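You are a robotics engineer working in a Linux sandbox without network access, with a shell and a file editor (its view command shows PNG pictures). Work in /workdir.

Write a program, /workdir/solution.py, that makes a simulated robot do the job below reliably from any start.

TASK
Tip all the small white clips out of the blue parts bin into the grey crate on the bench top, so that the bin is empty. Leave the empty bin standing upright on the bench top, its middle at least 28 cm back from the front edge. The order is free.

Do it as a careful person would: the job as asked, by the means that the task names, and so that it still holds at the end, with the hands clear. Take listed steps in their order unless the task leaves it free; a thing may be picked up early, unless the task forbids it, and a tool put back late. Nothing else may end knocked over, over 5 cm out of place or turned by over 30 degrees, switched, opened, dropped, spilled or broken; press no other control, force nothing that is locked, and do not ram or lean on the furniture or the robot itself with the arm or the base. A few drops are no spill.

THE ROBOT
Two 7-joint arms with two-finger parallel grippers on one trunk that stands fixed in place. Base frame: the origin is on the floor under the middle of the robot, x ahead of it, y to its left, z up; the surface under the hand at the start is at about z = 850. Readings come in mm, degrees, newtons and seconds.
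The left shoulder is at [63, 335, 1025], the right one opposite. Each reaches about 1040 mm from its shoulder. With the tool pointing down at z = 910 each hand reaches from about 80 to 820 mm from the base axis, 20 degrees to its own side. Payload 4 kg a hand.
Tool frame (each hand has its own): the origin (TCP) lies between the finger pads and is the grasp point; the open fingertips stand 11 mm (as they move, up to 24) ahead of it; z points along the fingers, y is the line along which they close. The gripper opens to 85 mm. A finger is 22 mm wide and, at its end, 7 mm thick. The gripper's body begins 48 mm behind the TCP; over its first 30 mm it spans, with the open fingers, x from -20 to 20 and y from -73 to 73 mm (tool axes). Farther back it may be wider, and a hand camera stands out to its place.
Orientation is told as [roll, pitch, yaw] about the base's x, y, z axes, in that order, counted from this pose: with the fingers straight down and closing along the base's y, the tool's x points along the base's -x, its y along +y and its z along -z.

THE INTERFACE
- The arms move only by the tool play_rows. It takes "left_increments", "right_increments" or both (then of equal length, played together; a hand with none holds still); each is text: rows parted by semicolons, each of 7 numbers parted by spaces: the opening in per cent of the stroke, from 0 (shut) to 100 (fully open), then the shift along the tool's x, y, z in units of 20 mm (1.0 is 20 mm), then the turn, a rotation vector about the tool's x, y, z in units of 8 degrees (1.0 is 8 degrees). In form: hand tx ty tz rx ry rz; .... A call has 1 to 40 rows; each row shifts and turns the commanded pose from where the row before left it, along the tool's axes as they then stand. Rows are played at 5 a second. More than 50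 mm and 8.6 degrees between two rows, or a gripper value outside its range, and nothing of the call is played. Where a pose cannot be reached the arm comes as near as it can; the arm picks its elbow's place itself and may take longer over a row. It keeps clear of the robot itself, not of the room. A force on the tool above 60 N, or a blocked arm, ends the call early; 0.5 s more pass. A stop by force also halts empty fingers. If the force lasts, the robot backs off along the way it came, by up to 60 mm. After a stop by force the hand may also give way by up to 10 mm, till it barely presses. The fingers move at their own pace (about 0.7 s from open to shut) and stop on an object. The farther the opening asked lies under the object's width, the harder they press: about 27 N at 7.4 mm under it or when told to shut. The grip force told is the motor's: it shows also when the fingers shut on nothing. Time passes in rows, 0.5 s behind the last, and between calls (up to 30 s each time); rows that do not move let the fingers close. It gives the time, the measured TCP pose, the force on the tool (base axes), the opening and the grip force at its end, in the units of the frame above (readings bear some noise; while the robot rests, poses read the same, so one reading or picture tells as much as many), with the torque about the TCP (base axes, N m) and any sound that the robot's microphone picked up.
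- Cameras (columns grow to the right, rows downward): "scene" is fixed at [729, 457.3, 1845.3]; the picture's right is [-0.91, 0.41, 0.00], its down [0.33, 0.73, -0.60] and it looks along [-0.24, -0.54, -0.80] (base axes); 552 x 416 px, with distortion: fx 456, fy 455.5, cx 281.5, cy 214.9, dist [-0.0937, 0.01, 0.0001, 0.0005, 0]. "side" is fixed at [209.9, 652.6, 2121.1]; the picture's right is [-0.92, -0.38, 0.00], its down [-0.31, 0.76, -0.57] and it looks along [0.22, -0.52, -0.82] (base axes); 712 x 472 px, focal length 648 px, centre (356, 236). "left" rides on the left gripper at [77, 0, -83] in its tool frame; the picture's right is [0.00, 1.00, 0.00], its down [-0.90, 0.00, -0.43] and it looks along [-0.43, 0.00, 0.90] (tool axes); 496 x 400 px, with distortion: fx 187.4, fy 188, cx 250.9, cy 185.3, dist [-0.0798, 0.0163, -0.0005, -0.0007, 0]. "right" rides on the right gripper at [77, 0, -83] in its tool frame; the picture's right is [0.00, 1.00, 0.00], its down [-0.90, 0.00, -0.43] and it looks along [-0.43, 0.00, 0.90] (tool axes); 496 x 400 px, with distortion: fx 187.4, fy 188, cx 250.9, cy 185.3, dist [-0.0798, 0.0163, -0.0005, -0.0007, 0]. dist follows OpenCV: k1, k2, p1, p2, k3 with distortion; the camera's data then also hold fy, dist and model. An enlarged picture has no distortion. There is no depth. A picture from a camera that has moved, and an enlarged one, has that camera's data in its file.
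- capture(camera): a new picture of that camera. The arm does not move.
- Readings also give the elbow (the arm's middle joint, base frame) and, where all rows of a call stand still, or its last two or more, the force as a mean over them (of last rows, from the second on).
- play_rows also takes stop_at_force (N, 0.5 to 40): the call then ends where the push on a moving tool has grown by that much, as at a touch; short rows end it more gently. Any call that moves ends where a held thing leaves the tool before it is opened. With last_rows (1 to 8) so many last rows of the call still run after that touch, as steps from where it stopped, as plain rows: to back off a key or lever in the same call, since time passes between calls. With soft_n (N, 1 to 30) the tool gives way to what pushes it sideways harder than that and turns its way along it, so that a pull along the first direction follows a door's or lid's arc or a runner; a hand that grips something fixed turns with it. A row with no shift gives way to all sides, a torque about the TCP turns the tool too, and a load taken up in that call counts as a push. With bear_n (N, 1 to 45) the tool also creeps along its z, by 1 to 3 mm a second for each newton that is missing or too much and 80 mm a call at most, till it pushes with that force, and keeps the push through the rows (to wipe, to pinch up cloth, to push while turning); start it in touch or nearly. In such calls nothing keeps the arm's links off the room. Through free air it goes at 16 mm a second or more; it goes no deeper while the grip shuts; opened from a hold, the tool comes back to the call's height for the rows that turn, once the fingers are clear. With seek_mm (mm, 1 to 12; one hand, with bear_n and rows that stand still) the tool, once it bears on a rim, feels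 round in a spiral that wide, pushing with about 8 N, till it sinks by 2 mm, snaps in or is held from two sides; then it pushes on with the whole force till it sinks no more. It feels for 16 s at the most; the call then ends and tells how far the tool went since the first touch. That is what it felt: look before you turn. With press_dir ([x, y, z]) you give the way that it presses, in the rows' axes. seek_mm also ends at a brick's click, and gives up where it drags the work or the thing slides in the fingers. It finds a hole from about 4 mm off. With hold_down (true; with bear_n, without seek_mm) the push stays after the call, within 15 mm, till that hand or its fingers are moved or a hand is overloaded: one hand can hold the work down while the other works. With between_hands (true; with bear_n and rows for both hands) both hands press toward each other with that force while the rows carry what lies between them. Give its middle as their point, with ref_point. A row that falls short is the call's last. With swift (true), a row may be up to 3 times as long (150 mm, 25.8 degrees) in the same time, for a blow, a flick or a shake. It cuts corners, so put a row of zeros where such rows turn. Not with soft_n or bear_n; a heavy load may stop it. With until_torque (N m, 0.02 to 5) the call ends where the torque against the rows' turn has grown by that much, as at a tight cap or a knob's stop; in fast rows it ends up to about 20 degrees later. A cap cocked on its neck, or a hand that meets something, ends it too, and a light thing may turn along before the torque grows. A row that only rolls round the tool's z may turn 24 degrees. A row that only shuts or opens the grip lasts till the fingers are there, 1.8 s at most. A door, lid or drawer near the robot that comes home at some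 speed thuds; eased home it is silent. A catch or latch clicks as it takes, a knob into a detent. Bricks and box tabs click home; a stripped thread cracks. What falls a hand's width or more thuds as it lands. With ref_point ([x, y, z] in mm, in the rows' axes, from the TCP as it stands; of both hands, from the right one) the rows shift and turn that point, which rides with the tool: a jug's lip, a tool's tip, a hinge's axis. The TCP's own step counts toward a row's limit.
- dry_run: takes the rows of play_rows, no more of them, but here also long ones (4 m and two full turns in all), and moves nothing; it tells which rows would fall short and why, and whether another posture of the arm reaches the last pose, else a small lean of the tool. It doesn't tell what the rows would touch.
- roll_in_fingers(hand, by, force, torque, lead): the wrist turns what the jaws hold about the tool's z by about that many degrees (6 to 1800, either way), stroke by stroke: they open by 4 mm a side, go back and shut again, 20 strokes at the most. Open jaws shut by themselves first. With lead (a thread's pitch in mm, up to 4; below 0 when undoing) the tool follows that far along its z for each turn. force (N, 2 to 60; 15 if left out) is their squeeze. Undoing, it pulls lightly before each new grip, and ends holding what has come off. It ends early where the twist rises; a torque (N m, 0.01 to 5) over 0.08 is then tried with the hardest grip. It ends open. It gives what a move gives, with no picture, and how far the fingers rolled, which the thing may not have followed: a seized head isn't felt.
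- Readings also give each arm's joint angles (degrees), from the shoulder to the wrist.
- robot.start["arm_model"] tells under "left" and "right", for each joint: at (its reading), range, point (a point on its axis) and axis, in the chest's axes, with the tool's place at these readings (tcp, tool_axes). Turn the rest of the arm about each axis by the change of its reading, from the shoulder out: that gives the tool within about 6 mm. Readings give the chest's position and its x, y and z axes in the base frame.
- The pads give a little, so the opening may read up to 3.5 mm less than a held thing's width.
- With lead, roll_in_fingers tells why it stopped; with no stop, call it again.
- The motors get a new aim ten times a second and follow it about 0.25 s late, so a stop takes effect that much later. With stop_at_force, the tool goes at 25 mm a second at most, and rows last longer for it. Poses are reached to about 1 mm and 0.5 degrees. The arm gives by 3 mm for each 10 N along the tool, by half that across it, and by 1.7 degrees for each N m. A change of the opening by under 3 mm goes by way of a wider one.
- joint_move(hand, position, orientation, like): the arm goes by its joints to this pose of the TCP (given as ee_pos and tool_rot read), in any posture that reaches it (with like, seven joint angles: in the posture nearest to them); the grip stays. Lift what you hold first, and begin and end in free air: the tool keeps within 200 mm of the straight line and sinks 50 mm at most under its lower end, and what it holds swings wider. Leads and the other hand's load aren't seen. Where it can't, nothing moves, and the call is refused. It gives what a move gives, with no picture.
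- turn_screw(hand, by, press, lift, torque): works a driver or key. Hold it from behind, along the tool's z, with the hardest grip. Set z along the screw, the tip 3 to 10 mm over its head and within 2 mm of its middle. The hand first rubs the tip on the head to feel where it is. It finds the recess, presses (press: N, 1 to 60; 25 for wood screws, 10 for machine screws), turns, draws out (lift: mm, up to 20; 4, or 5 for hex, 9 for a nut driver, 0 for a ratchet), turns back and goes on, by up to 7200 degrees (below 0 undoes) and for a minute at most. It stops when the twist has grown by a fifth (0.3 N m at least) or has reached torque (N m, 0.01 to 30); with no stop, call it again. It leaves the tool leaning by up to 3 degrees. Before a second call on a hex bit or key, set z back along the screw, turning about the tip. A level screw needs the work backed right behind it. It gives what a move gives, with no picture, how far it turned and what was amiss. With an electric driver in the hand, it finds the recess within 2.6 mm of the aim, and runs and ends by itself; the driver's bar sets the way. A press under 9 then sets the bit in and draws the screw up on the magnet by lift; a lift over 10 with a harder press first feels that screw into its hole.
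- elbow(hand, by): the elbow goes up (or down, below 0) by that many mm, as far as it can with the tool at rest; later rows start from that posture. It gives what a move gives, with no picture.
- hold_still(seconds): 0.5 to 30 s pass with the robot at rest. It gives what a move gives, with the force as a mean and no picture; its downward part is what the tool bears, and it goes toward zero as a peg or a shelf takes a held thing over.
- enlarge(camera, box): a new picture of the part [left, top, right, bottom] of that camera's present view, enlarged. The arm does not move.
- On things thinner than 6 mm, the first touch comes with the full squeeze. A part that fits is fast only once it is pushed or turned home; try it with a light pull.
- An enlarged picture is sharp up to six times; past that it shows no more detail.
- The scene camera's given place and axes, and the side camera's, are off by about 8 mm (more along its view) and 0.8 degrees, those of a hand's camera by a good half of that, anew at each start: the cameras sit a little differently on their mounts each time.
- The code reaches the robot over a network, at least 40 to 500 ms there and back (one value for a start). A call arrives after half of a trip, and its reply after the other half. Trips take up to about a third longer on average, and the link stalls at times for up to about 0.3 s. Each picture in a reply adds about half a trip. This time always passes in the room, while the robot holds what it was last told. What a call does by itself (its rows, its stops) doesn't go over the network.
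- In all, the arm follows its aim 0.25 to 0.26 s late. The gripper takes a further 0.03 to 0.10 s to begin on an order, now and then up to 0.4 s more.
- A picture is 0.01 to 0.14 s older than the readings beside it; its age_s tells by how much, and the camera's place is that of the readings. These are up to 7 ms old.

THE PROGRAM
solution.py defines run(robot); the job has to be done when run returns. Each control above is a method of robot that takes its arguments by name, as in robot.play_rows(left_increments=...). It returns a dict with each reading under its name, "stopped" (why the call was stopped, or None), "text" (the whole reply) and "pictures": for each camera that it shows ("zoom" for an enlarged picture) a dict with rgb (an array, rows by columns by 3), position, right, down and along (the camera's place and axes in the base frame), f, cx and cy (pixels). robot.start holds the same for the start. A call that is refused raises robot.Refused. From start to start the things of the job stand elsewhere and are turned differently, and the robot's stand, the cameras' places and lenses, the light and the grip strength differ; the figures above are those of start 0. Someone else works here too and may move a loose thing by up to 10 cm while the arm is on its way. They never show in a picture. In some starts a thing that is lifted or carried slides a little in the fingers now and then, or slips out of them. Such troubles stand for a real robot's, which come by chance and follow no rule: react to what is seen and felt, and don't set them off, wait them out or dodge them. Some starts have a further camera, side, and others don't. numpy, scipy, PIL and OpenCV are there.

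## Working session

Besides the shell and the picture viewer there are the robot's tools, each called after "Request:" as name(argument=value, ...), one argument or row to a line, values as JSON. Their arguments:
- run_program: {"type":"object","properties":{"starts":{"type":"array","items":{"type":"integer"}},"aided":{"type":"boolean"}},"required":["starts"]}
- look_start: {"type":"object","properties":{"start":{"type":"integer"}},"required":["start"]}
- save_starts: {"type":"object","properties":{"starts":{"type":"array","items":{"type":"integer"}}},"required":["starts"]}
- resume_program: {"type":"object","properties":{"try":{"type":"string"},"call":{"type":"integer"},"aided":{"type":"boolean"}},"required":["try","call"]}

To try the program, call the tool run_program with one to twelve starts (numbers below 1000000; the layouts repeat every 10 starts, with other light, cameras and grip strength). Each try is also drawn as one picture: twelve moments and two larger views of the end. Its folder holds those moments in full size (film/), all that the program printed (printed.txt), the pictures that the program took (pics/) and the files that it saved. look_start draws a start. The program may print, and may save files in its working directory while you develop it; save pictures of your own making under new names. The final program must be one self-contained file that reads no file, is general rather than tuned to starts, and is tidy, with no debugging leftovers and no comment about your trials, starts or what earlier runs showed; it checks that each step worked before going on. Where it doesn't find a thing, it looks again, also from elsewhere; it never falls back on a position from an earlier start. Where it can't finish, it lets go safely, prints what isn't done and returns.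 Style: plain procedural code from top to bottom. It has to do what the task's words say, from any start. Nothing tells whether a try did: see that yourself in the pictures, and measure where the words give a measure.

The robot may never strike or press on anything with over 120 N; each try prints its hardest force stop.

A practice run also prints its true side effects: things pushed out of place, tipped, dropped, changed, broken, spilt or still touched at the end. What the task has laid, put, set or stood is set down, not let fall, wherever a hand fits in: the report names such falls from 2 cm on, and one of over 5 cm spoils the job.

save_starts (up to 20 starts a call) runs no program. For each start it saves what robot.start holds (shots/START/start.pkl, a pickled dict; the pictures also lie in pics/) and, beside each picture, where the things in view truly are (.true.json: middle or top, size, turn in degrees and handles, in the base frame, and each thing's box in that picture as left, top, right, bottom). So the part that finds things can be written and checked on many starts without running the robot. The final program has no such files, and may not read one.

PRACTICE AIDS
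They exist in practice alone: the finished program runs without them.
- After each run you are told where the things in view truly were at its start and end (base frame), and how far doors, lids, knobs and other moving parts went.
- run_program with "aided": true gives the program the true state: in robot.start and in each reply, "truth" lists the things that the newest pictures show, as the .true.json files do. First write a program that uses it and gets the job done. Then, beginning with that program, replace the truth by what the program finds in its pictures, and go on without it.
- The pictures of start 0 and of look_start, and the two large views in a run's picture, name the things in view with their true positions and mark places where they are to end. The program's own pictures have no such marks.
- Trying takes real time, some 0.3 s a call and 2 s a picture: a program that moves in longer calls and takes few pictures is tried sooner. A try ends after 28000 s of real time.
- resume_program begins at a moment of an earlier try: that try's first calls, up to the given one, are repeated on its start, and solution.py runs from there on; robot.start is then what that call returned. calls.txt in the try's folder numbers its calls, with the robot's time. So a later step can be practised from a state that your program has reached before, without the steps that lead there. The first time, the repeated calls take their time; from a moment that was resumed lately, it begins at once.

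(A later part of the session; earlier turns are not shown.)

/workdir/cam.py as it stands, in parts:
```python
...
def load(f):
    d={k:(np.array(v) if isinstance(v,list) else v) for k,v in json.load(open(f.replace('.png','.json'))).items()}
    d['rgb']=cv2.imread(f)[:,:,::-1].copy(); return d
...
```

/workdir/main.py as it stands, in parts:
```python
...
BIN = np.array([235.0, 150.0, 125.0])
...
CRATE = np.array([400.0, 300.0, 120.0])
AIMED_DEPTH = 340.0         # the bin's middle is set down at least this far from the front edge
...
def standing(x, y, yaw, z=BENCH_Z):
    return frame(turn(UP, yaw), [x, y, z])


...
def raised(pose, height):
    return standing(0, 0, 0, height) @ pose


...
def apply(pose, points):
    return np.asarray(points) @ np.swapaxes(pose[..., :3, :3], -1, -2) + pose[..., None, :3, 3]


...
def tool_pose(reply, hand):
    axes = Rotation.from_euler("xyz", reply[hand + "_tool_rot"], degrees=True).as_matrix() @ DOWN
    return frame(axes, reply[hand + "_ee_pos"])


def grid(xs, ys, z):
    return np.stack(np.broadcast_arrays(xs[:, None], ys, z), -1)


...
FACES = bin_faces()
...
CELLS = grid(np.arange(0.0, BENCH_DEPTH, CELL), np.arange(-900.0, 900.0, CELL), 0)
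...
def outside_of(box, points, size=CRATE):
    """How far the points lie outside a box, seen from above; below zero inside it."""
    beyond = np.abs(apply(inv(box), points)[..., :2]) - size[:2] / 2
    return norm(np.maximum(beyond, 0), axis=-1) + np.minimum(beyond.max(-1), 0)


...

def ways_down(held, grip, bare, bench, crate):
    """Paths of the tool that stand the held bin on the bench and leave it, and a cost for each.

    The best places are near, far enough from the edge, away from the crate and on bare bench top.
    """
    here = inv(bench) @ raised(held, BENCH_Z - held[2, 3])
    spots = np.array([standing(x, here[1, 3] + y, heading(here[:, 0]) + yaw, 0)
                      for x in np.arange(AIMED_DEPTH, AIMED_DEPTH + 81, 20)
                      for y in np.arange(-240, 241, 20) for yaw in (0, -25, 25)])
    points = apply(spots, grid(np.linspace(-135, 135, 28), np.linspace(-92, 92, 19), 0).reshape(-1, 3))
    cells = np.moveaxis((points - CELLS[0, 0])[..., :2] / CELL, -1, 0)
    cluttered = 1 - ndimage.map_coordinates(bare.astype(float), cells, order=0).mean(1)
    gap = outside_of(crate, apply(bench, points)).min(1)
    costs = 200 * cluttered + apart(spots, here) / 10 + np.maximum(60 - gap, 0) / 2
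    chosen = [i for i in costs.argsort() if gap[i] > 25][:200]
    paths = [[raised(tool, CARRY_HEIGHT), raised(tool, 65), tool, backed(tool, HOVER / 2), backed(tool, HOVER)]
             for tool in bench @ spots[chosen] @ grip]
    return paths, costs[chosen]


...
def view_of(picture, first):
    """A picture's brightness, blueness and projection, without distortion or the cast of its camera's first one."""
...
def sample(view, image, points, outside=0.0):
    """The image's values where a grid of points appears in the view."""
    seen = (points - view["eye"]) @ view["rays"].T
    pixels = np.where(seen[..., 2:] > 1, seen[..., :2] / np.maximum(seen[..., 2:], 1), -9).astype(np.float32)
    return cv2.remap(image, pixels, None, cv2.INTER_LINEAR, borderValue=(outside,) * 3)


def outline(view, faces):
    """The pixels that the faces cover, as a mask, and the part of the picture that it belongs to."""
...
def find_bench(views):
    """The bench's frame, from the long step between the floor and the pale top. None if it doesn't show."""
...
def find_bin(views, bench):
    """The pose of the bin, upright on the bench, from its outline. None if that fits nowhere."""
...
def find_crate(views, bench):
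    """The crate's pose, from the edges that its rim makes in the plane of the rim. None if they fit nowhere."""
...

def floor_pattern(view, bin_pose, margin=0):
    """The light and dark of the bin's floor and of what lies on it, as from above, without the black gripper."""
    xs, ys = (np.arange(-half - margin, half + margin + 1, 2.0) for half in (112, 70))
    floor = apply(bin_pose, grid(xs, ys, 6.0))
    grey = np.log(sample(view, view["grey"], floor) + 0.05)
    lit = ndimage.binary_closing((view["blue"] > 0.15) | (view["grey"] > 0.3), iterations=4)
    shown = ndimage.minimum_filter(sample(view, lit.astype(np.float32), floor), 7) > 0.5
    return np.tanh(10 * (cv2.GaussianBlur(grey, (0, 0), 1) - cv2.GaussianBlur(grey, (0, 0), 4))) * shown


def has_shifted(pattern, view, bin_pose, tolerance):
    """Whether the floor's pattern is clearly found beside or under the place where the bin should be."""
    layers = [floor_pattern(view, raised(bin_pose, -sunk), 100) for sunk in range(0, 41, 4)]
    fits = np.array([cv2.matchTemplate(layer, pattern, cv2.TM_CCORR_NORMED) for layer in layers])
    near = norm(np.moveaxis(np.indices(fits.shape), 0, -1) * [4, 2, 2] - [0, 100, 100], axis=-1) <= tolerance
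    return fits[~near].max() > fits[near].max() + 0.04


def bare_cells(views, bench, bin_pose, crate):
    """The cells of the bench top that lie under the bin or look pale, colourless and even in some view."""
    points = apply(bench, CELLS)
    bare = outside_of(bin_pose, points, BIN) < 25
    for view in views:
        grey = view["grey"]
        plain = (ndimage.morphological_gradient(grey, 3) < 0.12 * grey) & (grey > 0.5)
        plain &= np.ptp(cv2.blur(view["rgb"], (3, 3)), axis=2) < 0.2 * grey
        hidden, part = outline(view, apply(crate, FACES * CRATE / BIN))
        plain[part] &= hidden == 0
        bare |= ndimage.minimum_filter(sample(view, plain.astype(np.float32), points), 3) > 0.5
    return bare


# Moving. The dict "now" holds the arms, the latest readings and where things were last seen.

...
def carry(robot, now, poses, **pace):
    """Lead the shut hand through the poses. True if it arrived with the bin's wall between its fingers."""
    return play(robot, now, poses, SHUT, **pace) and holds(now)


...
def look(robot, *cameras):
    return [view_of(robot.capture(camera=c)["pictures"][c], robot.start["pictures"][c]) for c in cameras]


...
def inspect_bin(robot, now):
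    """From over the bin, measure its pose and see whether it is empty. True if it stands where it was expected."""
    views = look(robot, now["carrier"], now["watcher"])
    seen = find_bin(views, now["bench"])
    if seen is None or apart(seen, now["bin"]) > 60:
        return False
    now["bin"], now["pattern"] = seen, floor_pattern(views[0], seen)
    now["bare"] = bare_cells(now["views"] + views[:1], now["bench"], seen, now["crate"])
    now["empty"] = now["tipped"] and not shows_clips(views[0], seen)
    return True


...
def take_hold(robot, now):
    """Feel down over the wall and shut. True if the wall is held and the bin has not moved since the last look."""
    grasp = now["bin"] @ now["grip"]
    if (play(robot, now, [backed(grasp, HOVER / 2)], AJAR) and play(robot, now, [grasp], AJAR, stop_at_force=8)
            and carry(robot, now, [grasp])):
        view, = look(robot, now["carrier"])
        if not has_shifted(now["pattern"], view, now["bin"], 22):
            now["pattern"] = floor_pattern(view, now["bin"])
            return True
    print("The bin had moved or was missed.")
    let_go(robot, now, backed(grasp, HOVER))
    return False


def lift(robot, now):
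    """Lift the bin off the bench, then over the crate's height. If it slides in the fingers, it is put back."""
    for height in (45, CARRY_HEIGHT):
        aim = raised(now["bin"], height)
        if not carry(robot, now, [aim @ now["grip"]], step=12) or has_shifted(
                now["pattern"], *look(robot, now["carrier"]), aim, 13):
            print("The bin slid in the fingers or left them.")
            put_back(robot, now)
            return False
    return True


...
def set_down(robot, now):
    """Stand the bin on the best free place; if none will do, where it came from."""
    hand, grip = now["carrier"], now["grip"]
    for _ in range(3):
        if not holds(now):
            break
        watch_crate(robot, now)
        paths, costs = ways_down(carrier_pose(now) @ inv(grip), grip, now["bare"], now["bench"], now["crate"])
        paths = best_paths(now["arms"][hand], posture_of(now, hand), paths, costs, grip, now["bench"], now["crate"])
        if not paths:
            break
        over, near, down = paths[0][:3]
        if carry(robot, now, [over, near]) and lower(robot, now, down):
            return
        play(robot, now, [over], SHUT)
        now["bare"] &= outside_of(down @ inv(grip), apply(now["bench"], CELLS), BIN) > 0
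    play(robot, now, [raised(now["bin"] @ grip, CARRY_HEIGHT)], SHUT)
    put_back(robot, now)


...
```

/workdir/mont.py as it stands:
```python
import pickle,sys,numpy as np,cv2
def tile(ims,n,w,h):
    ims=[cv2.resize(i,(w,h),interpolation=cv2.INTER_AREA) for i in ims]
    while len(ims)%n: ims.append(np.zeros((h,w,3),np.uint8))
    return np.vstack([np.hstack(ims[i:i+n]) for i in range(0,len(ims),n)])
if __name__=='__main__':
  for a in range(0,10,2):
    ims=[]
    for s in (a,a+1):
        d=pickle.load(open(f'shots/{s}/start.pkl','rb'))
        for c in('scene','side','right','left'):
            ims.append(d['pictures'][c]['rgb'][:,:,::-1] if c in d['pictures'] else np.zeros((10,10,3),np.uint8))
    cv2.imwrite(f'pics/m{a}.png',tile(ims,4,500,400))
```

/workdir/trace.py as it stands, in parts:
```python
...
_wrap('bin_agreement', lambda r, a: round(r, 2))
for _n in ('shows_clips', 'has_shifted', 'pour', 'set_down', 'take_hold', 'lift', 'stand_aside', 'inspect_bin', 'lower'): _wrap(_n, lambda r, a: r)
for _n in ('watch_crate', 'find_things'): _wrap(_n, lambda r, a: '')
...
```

View /workdir/runs/011_start27/film.png

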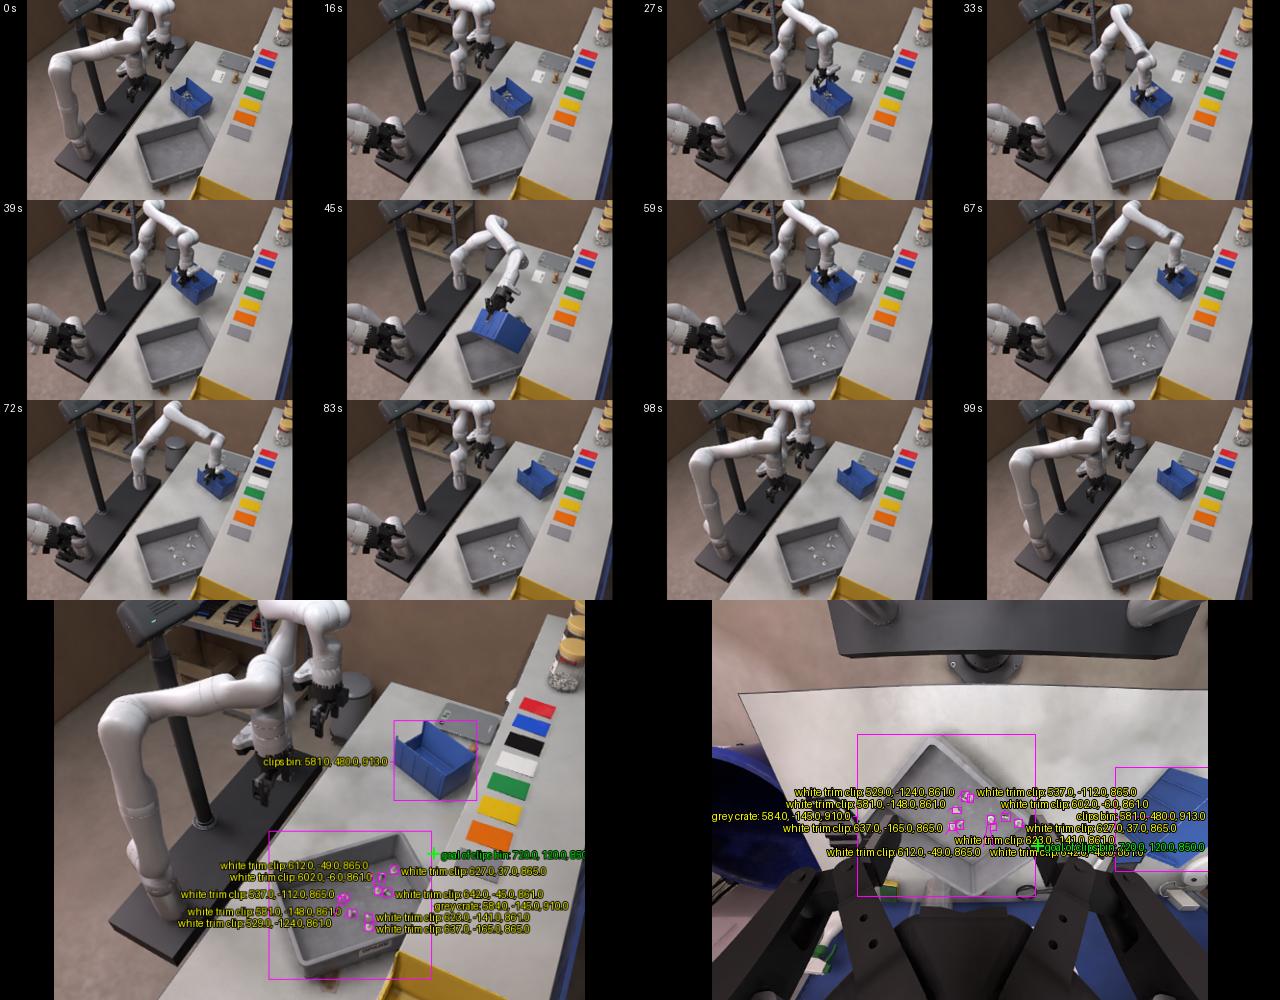

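```bash
cd /workdir && cat > v5.py <<'E'
from main import *
import pickle,sys
from mont import tile
ims=[]
for run in sys.argv[1:]:
    D=pickle.load(open('runs/'+run+'/shots.pkl','rb')); S=D['shots']; st=D['start']
    V=lambda i:view_of(S[i]['pics'][S[i]['k']['camera']],st['pictures'][S[i]['k']['camera']])
    views=[V(0),V(1)]; bench=find_bench(views); crate=find_crate(views,bench); b=find_bin([V(2),V(3)],bench)
    bare=bare_cells(views+[V(2)],bench,b,crate); pts=apply(bench,CELLS)
    end=next(t for t in S[-1]['truth'] if t['name']=='clips bin')
    e=np.abs(outside_of(standing(*end['centre'][:2],end['yaw']-90),pts,BIN))<3
    for v in (V(0),V(2)):
        im=np.clip(sample(v,v['rgb'],pts)*200,0,255).astype(np.uint8)[:,:,::-1].copy(); im[e]=(0,255,0); ims.append(im[::-1,::-1][20:,20:230])
    im=np.dstack([bare*255]*3).astype(np.uint8); im[e]=(0,255,0); ims.append(im[::-1,::-1][20:,20:230])
cv2.imwrite('pics/v.png',tile(ims,3,630,408))
E
python3 v5.py 011_start27 011_start26
```

```text
(no output)
```

View /workdir/pics/v.png

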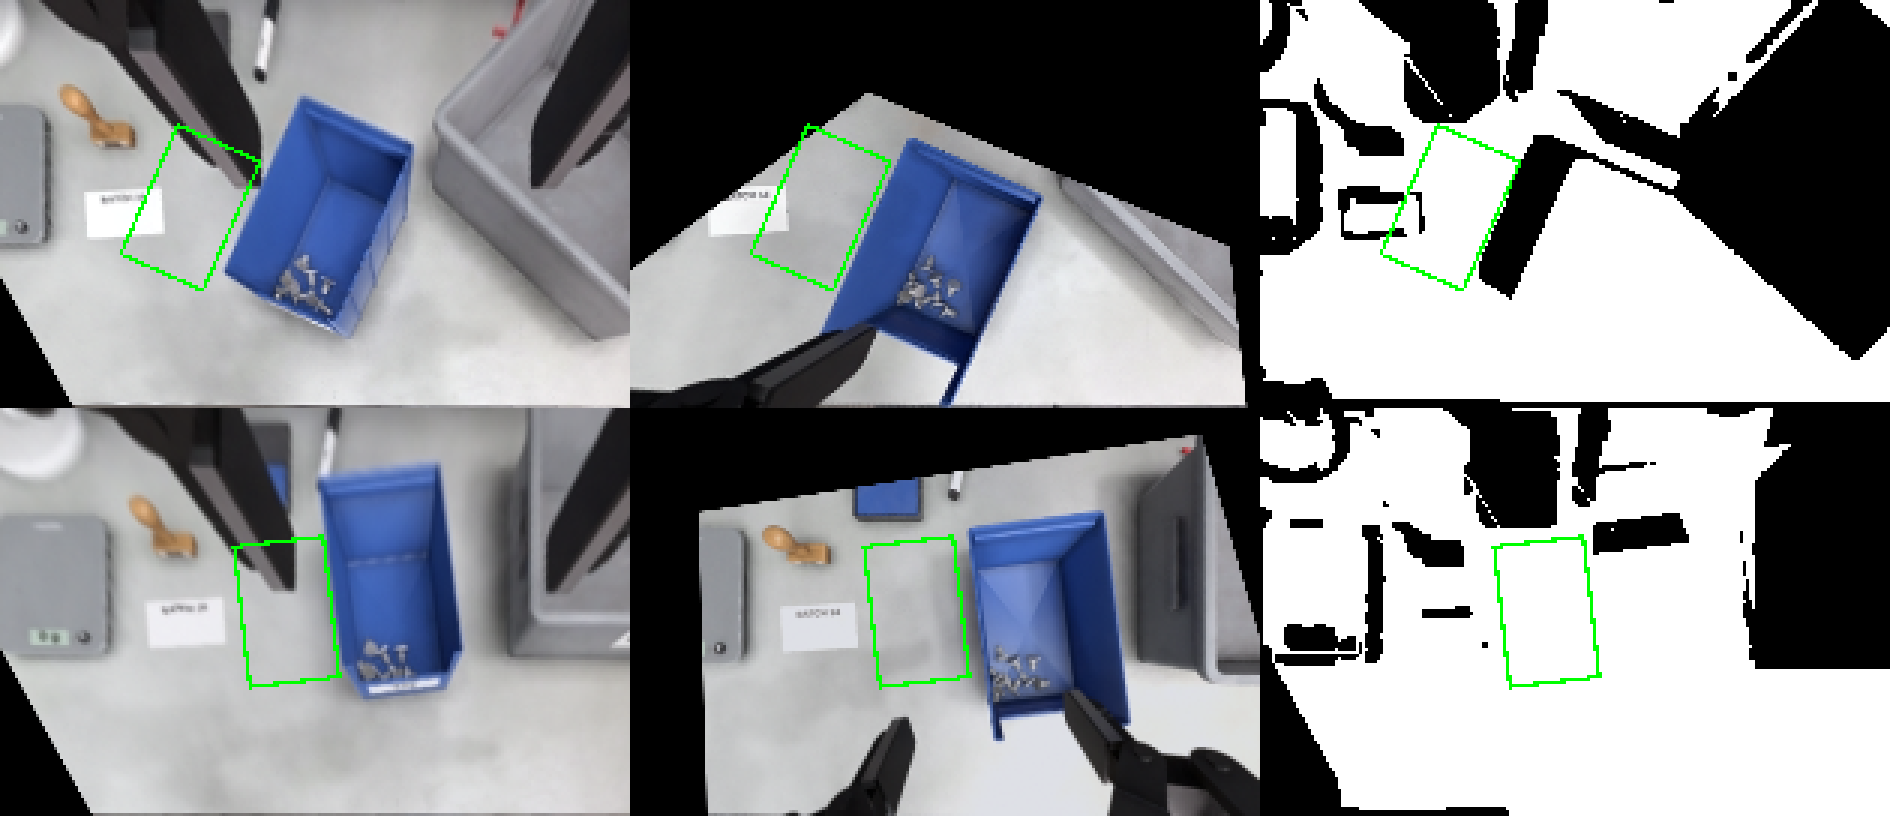

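```bash
cd /workdir && python3 - <<'E'
s=open('main.py').read()
a=s.index('def bare_cells'); b=s.index('# Moving.')
s=s[:a]+'''def clutter_of(views, bench, bin_pose, crate):
    """For each cell of the bench top, from 0 to 1: how much it differs from a pale, colourless, even surface.

    Dark pixels weigh little, as they may be the gripper. Cells that no view shows count as taken, except by the bin.
    """
    points = apply(bench, CELLS)
    total, weights = 0.01 * np.interp(outside_of(bin_pose, points, BIN), (20, 100, 140), (0, 0.2, 1)), 0.01
    for view in views:
        grey = view["grey"]
        odd = (ndimage.morphological_gradient(grey, 4) > 0.11 * grey) | (grey < 0.5)
        odd |= np.ptp(cv2.blur(view["rgb"], (3, 3)), axis=2) > 0.2 * grey
        weight = np.where(grey < 0.5, np.float32(0.03), np.float32(1))
        for faces in apply(bin_pose, FACES), apply(crate, FACES * CRATE / BIN):
            hidden, part = outline(view, faces)
            weight[part] *= 1 - hidden
        weight = sample(view, ndimage.minimum_filter(weight, 13), points)
        total, weights = total + weight * sample(view, odd.astype(np.float32), points), weights + weight
    return ndimage.grey_closing(total / weights, 13)


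'''+s[b:]
def rep(a,b):
    global s
    assert s.count(a)==1,a
    s=s.replace(a,b)
rep('now["bare"] = bare_cells(','now["clutter"] = clutter_of(')
rep('def ways_down(held, grip, bare, bench, crate):','def ways_down(held, grip, clutter, bench, crate):')
rep('1 - ndimage.map_coordinates(bare.astype(float), cells, order=0).mean(1)','ndimage.map_coordinates(clutter, cells, order=0, cval=1).mean(1)')
rep('grip, now["bare"], now["bench"]','grip, now["clutter"], now["bench"]')
rep('''now["bare"] &= outside_of(down @ inv(grip), apply(now["bench"], CELLS), BIN) > 0''','''now["clutter"][outside_of(down @ inv(grip), apply(now["bench"], CELLS), BIN) < 0] = 1''')
open('main.py','w').write(s)
E
cat > v5.py <<'E'
from main import *
import pickle,sys
from mont import tile
ims=[]
for run in sys.argv[1:]:
    D=pickle.load(open('runs/'+run+'/shots.pkl','rb')); S=D['shots']; st=D['start']
    V=lambda i:view_of(S[i]['pics'][S[i]['k']['camera']],st['pictures'][S[i]['k']['camera']])
    h=next(i for i,s in enumerate(S) if s['stage']=='/inspect_bin')
    views=[V(0),V(1)]; bench=find_bench(views); crate=find_crate(views,bench); b=find_bin([V(h),V(h+1)],bench)
    c=clutter_of(views+[V(h)],bench,b,crate); pts=apply(bench,CELLS)
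    paths,costs=ways_down(raised(b,150),np.eye(4),c,bench,crate)
    e=np.abs(outside_of(paths[0][2],pts,BIN))<3
    v=V(0); im=np.clip(sample(v,v['rgb'],pts)*200,0,255).astype(np.uint8)[:,:,::-1].copy(); im[e]=(0,255,0); ims.append(im[::-1,::-1][20:,20:230])
    im=np.dstack([255-c*255]*3).astype(np.uint8); im[e]=(0,200,0); ims.append(im[::-1,::-1][20:,20:230])
cv2.imwrite('pics/v.png',tile(ims,4,420,272))
E
python3 v5.py 011_start2{1,2,3,4,5,6,7,8,9} 011_start30
```

```text
(no output)
```

View /workdir/pics/v.png

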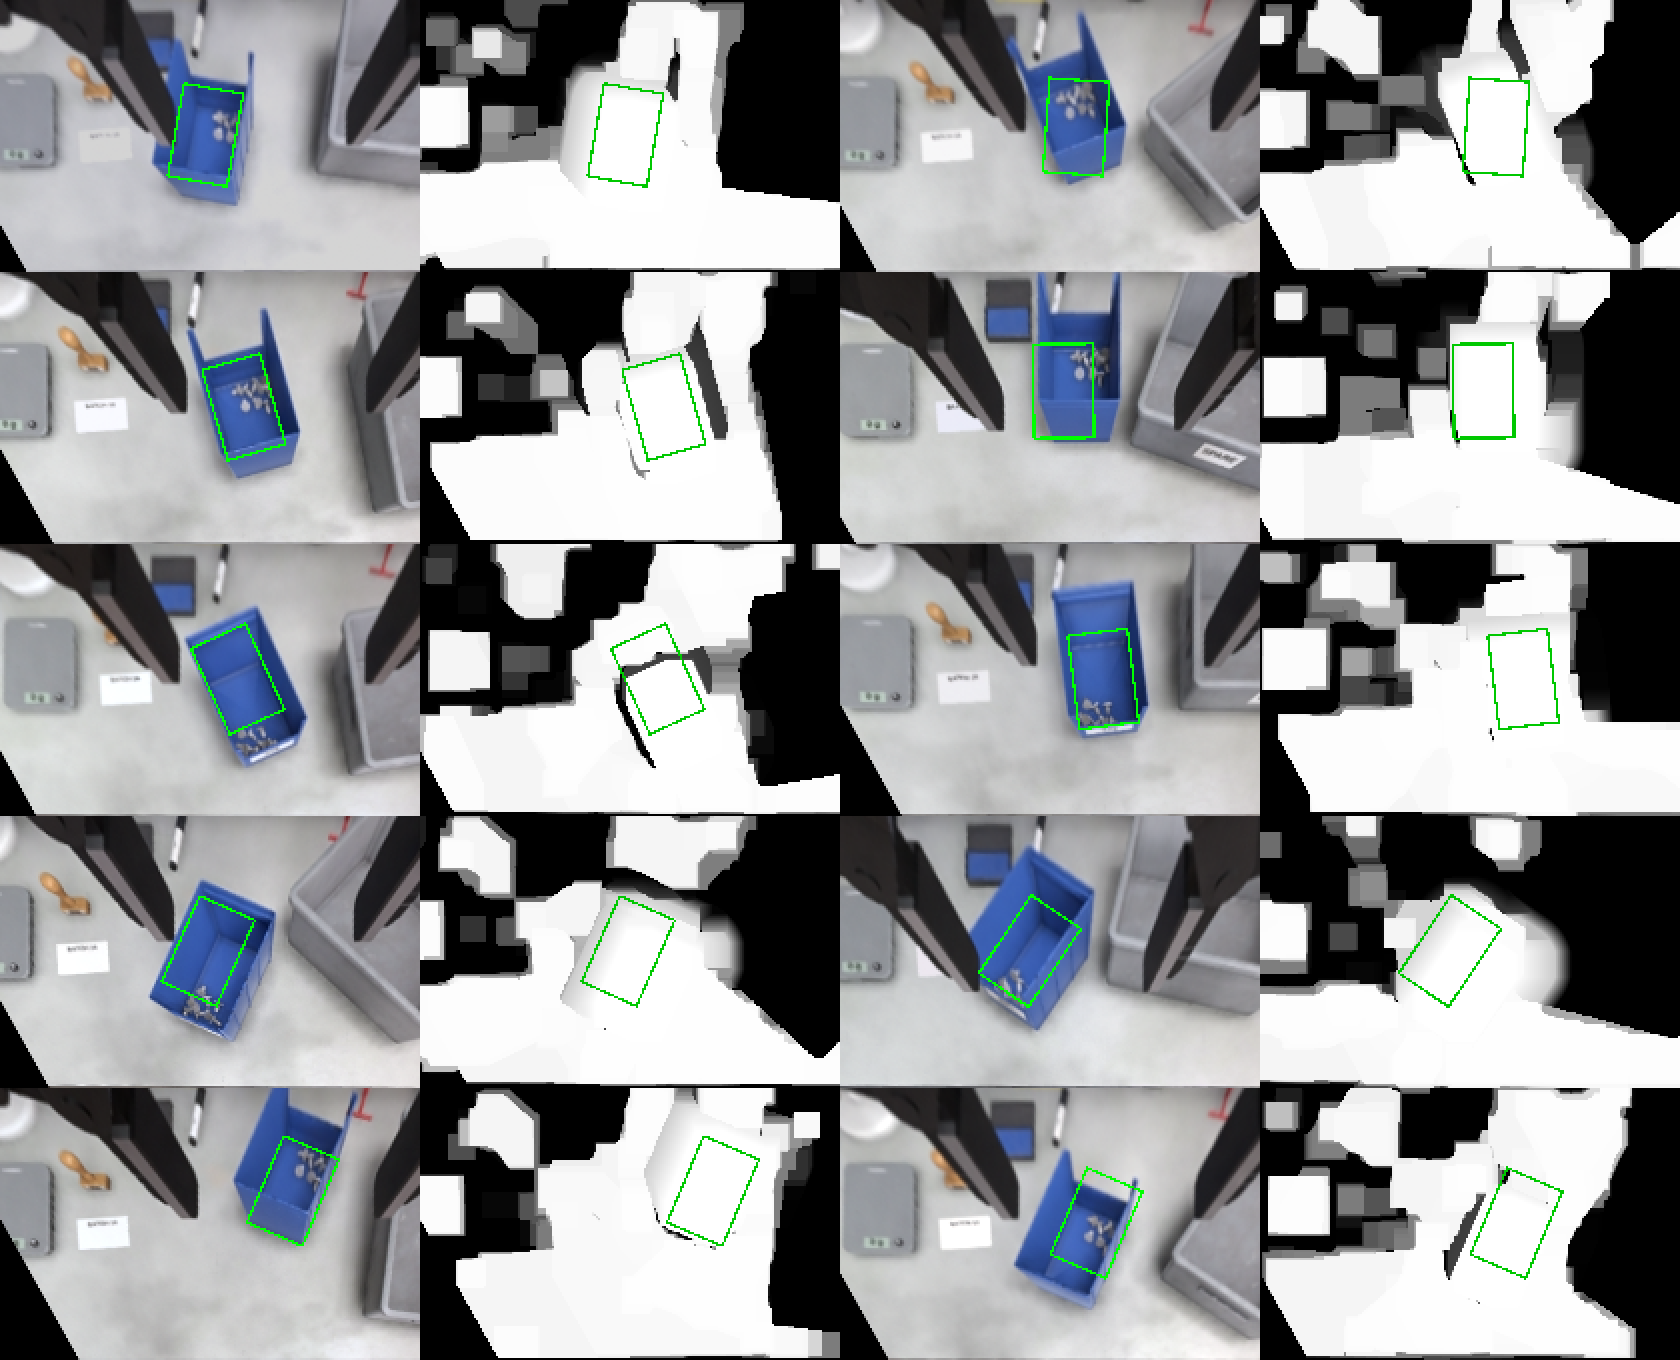

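```bash
cd /workdir && cat > e7.py <<'E'
# gather (kind, view a, view b, pose a, pose b, true shift) from runs with take_hold / lift stages
from main import *
import pickle,glob,sys
data=pickle.load(open('drift.pkl','rb')); data=[d+('old',) for d in data]
for d in sorted(glob.glob('runs/01*')):
    try: D=pickle.load(open(d+'/shots.pkl','rb'))
    except Exception: continue
    S=D['shots']; st=D['start']
    if not S or not S[0]['truth']: continue
    V=lambda i:view_of(S[i]['pics'][S[i]['k']['camera']],st['pictures'][S[i]['k']['camera']])
    T=lambda i:tool_pose(S[i]['read'],'left')[:3,3]
    B=lambda i:np.array(next(t for t in S[i]['truth'] if t['name']=='clips bin')['centre'])
    bench=find_bench([V(0),V(1)])
    for i,s in enumerate(S):
        if s['stage']=='/take_hold' and s['k']['camera']=='left':
            e=find_bin([V(i-2),V(i-1)],bench); name=d[5:]+':%d'%i
            data.append(('same' if norm(B(i)-B(i-2))<15 else 'off',V(i-2),V(i),e,e,norm(B(i)-B(i-2)),name))
            for j,h in ((i+1,45),(i+2,150)):
                if j<len(S) and S[j]['stage']=='/lift':
                    tr=(B(i)-T(i)-B(j)+T(j))[2]
                    data.append(('lift0' if tr<10 else 'lift14' if tr<24 else 'lift26',V(i),V(j),e,raised(e,h),tr,name))
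pickle.dump(data,open('drift2.pkl','wb'))
E
python3 e7.py; cat > e8.py <<'E'
from main import *
import pickle
from mont import tile
ims=[]
for k,a,b,pa,pb,tr,name in pickle.load(open('drift2.pkl','rb')):
    tol=13 if 'lift' in k else 22; P=floor_pattern(a,pa)
    fits=np.array([cv2.matchTemplate(floor_pattern(b,raised(pb,-s),100),P,cv2.TM_CCORR_NORMED) for s in range(0,41,4)])
    off=np.moveaxis(np.indices(fits.shape),0,-1)*[4,2,2]-[0,100,100]; near=norm(off,axis=-1)<=tol
    m=fits[near].max()-fits[~near].max()
    if k in('same','ajar','lift0') and m<0.01:
        print(k,name,round(tr),round(m,2),round(fits.max(),2),off.reshape(-1,3)[fits.argmax()])
        if m<-0.02: ims+=[np.clip(v['rgb'][:,:,::-1]*200,0,255).astype(np.uint8) for v in (a,b)]+[np.uint8(127+127*np.dstack([np.hstack([P,floor_pattern(b,pb)])]*3))]
cv2.imwrite('pics/v.png',tile(ims,3,420,330))
E
python3 e8.py
```

```text
same 010_start17:4 2 -0.01 0.45 [ 28 -38 -16]
same 010_start6:4 7 -0.04 0.38 [  0 -56  -6]
same 011_start16:4 4 -0.06 0.46 [32 -8 36]
same 011_start16:9 11 -0.01 0.45 [  0  14 -20]
lift0 011_start16:9 2 0.01 0.62 [ 4  4 -2]
lift0 011_start23:10 7 -0.1 0.77 [16  4  2]
lift0 011_start23:16 6 -0.06 0.73 [20  8  2]
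same 011_start23:28 5 -0.01 0.49 [ 8 22  8]
lift0 011_start23:28 7 0.0 0.7 [12  2  0]
```

View /workdir/pics/v.png

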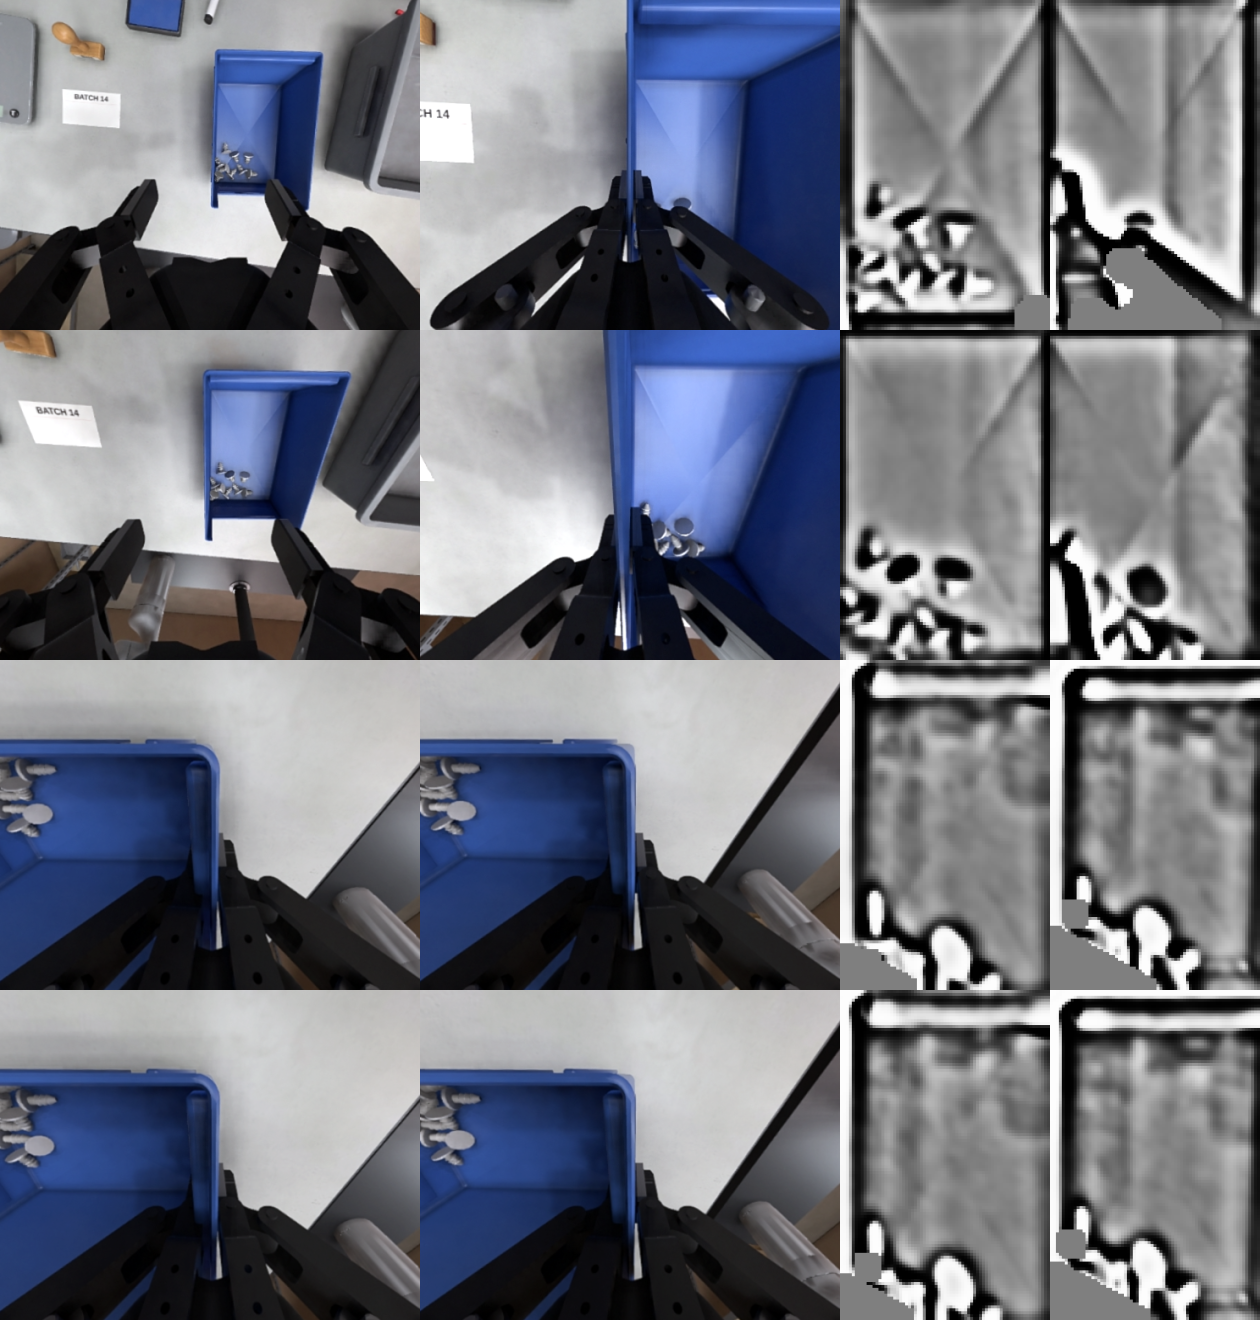

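```bash
cd /workdir && cat > e9.py <<'E'
from main import *
import pickle,sys,time
from multiprocessing import Pool
np.set_printoptions(precision=0,suppress=True,linewidth=200)
data=pickle.load(open('drift2.pkl','rb'))
def floor_of(view,pose,margin,c):
    pts=apply(pose,grid(np.arange(-c['l']-margin,c['l']+1.0+margin,2),np.arange(-c['w']-margin,c['w']+1.0+margin,2),6.0))
    grey=np.log(sample(view,view["grey"],pts)+0.05)
    lit=ndimage.binary_closing((view["blue"]>c['b'])|(view["grey"]>0.3),iterations=c['close'])
    ok=ndimage.minimum_filter(sample(view,lit.astype(np.float32),pts),c['er'])>0.5
    g=cv2.GaussianBlur(grey,(0,0),1)-cv2.GaussianBlur(grey,(0,0),c['s'])
    return np.tanh(g*c['gain'])*ok
def one(ch):
    c={**base,**ch}; R={}
    for k,a,b,pa,pb,tr,name in data:
        lift='lift' in k; M,zs=(20,np.arange(0,45,4)) if lift else (100,[0])
        A=floor_of(a,pa,0,c)
        sc=np.array([cv2.matchTemplate(floor_of(b,raised(pb,-s),M,c),A,cv2.TM_CCORR_NORMED) for s in zs])
        off=np.moveaxis(np.indices(sc.shape),0,-1)*[4,2,2]-[0,M,M]
        near=off[...,0]<=c['t2'] if lift else norm(off,axis=-1)<=c['t1']
        R.setdefault('same' if k=='ajar' else k,[]).append(100*(sc[near].max()-sc[~near].max()))
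    R={k:np.sort(v) for k,v in R.items()}
    return '%s same %s off %s | lift0 %s lift26 %s'%(ch,R['same'][:4],R['off'][-4:],R['lift0'][:4],R['lift26'][-5:])
base=dict(l=112,w=70,close=4,er=7,s=4,gain=10,b=0.15,t1=24,t2=16)
with Pool(4) as p:
    for r in p.map(one,eval(sys.argv[1])): print(r)
E
OMP_NUM_THREADS=1 python3 e9.py "[{},dict(t2=20),dict(b=0.3),dict(b=0.3,er=11),dict(b=0.3,er=11,t2=20),dict(b=0.3,er=9,close=2),dict(b=0.3,er=11,l=120,w=78),dict(b=0.3,er=11,l=104,w=62),dict(b=0.3,er=11,gain=25),dict(b=0.3,er=9,gain=25,s=2.5),dict(b=0.3,er=9,gain=25,s=2.5,l=120,w=78),dict(b=0.3,er=9,gain=5),dict(b=0.3,er=11,l=130,w=88)]"
```

```text
{} same [-6. -1. -1.  2.] off [-12. -11. -10.  -2.] | lift0 [-0.  1.  6.  6.] lift26 [-7. -5. -5. -4. -2.]
{'t2': 20} same [-6. -1. -1.  2.] off [-12. -11. -10.  -2.] | lift0 [6. 7. 7. 8.] lift26 [-3. -3. -3. -2. -0.]
{'b': 0.3} same [-1. -1.  4.  5.] off [-12. -10.  -9.  -0.] | lift0 [0. 1. 1. 1.] lift26 [-7. -6. -5. -5. -1.]
{'b': 0.3, 'er': 11} same [-2. -1.  3.  5.] off [-12. -10.  -8.   0.] | lift0 [-2. -1. -0.  1.] lift26 [-7. -6. -6. -5. -2.]
{'b': 0.3, 'er': 11, 't2': 20} same [-2. -1.  3.  5.] off [-12. -10.  -8.   0.] | lift0 [-1.  1.  2.  3.] lift26 [-4. -3. -2. -2.  2.]
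{'b': 0.3, 'er': 9, 'close': 2} same [-1.  1.  2.  6.] off [-9. -7. -7. -0.] | lift0 [-1.  0.  1.  1.] lift26 [-7. -6. -6. -4. -0.]
{'b': 0.3, 'er': 11, 'l': 120, 'w': 78} same [-1.  2.  2.  2.] off [-14. -12. -11.   0.] | lift0 [-1.  4.  7.  7.] lift26 [-14. -13.  -9.  -2.  -0.]
{'b': 0.3, 'er': 11, 'l': 104, 'w': 62} same [-1.  1.  1.  2.] off [-4. -3. -1.  1.] | lift0 [-2. -0.  0.  0.] lift26 [-0.  1.  1.  2.  3.]
{'b': 0.3, 'er': 11, 'gain': 25} same [0. 3. 5. 7.] off [-17.  -8.  -7.   0.] | lift0 [-4. -2. -0.  0.] lift26 [-6. -5. -5. -5. -2.]
{'b': 0.3, 'er': 9, 'gain': 25, 's': 2.5} same [-0.  1.  4.  7.] off [-15. -12. -10.  -0.] | lift0 [-6. -3. -0.  0.] lift26 [-10.  -8.  -8.  -6.  -1.]
{'b': 0.3, 'er': 9, 'gain': 25, 's': 2.5, 'l': 120, 'w': 78} same [-1.  1.  1.  2.] off [-15. -14. -12.  -1.] | lift0 [-6. -1.  5.  5.] lift26 [-16. -14. -12.  -4.  -2.]
{'b': 0.3, 'er': 9, 'gain': 5} same [-6. -5. -3. -0.] off [-9. -9. -4. -1.] | lift0 [-1. -0.  0.  2.] lift26 [-7. -6. -3. -1.  0.]
{'b': 0.3, 'er': 11, 'l': 130, 'w': 88} same [0. 2. 3. 3.] off [-15. -15.  -9.   5.] | lift0 [1. 5. 5. 6.] lift26 [-14. -14. -12.  -8.  -5.]
```

```bash
cd /workdir && OMP_NUM_THREADS=1 python3 e9.py "[dict(b=0.3,er=er,l=l,w=w,gain=g,s=s) for l,w in ((130,88),(140,100)) for er,g,s in ((11,15,4),(9,15,3),(11,25,4),(11,20,3))]"
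```

```text
{'b': 0.3, 'er': 11, 'l': 130, 'w': 88, 'gain': 15, 's': 4} same [3. 3. 4. 5.] off [-16. -15. -11.   5.] | lift0 [-0.  6.  6.  6.] lift26 [-16. -15. -13.  -9.  -6.]
{'b': 0.3, 'er': 9, 'l': 130, 'w': 88, 'gain': 15, 's': 3} same [2. 2. 2. 3.] off [-16. -16.  -7.   2.] | lift0 [0. 2. 5. 5.] lift26 [-15. -14. -12.  -8.  -7.]
{'b': 0.3, 'er': 11, 'l': 130, 'w': 88, 'gain': 25, 's': 4} same [2. 3. 7. 7.] off [-16. -15. -13.   3.] | lift0 [-2.  4.  7.  7.] lift26 [-17. -16. -11.  -9.  -7.]
{'b': 0.3, 'er': 11, 'l': 130, 'w': 88, 'gain': 20, 's': 3} same [1. 4. 4. 4.] off [-14. -13. -10.   1.] | lift0 [-3.  2.  5.  5.] lift26 [-16. -14. -14. -10.  -7.]
{'b': 0.3, 'er': 11, 'l': 140, 'w': 100, 'gain': 15, 's': 4} same [3. 3. 9. 9.] off [-13. -12. -11.  -1.] | lift0 [6. 7. 7. 8.] lift26 [-15. -14.  -8.  -6.  -3.]
{'b': 0.3, 'er': 9, 'l': 140, 'w': 100, 'gain': 15, 's': 3} same [1. 2. 4. 5.] off [-12. -10. -10.  -1.] | lift0 [5. 6. 7. 7.] lift26 [-15. -12.  -9.  -6.  -2.]
{'b': 0.3, 'er': 11, 'l': 140, 'w': 100, 'gain': 25, 's': 4} same [ 3.  7. 10. 11.] off [-14. -13. -11.  -1.] | lift0 [4. 8. 8. 8.] lift26 [-16. -14.  -7.  -7.  -4.]
{'b': 0.3, 'er': 11, 'l': 140, 'w': 100, 'gain': 20, 's': 3} same [1. 3. 6. 6.] off [-12. -12. -11.  -1.] | lift0 [0. 5. 7. 7.] lift26 [-16. -14.  -9.  -6.  -5.]
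```

```bash
cd /workdir && python3 - <<'E'
s=open('main.py').read()
a=s.index('def floor_pattern'); b=s.index('def clutter_of')
s=s[:a]+'''def floor_pattern(view, bin_pose, margin=0):
    """The light and dark in the plane of the bin's floor, 2 mm to a cell, without the black gripper."""
    xs, ys = (np.arange(-half - margin, half + margin + 1, 2.0) for half in (140, 100))
    floor = apply(bin_pose, grid(xs, ys, 6.0))
    grey = np.log(sample(view, view["grey"], floor) + 0.05)
    lit = ndimage.binary_closing((view["blue"] > 0.3) | (view["grey"] > 0.3), iterations=4)
    shown = ndimage.minimum_filter(sample(view, lit.astype(np.float32), floor), 11) > 0.5
    return np.tanh(15 * (cv2.GaussianBlur(grey, (0, 0), 1) - cv2.GaussianBlur(grey, (0, 0), 4))) * shown


def has_moved(pattern, view, bin_pose):
    """Whether the floor's pattern is found more than 24 mm to one side of where it was."""
    fits = cv2.matchTemplate(floor_pattern(view, bin_pose, 100), pattern, cv2.TM_CCORR_NORMED)
    return fits.max() > fits[50 - 12:50 + 13, 50 - 12:50 + 13].max() + 0.02


def has_slid(pattern, view, bin_pose):
    """Whether the floor's pattern is found more than 16 mm below where the hand should have lifted it."""
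    layers = [floor_pattern(view, raised(bin_pose, -sunk), 20) for sunk in range(0, 45, 4)]
    fits = [cv2.matchTemplate(layer, pattern, cv2.TM_CCORR_NORMED).max() for layer in layers]
    return max(fits) > max(fits[:5]) + 0.02


'''+s[b:]
def rep(a,b):
    global s
    assert s.count(a)==1,a
    s=s.replace(a,b)
rep('has_shifted(now["pattern"], view, now["bin"], 22)','has_moved(now["pattern"], view, now["bin"])')
rep('''        if not carry(robot, now, [aim @ now["grip"]], step=12) or has_shifted(
                now["pattern"], *look(robot, now["carrier"]), aim, 13):
''','''        lifted = carry(robot, now, [aim @ now["grip"]], step=12)
        if not lifted or has_slid(now["pattern"], *look(robot, now["carrier"]), aim):
''')
open('main.py','w').write(s)
t=open('trace.py').read()
t=t.replace("'has_shifted',","'has_moved', 'has_slid',")
open('trace.py','w').write(t)
E
cat > e10.py <<'E'
from main import *
import pickle
R={}
for k,a,b,pa,pb,tr,name in pickle.load(open('drift2.pkl','rb')):
    R.setdefault(k,[]).append(bool((has_slid if 'lift' in k else has_moved)(floor_pattern(a,pa),b,pb)))
print({k:(sum(v),len(v)) for k,v in R.items()})
E
python3 e10.py
cat > dev2.py <<'E'

# ---- development: force the rare branches ----
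import os as _os
_ft, _fb, _wd = find_things, find_bin, ways_down
_C = dict(fb=0, wd=0, lower=0)
def find_bin(views, bench):
    _C['fb'] += 1
    r = _fb(views, bench)
    print('find_bin', _C['fb'], len(views), None if r is None else r[:2, 3].round())
    return None if _C['fb'] <= 4 else r
def ways_down(*a):
    global AIMED_DEPTH
    _C['wd'] += 1
    if _C['wd'] == 1: return [], np.array([])
    return _wd(*a)
E
cat main.py dev2.py trace.py > solution.py
```

```text
{'ajar': (0, 21), 'same': (0, 40), 'off': (9, 10), 'lift0': (0, 49), 'lift14': (7, 11), 'lift26': (17, 17)}
```

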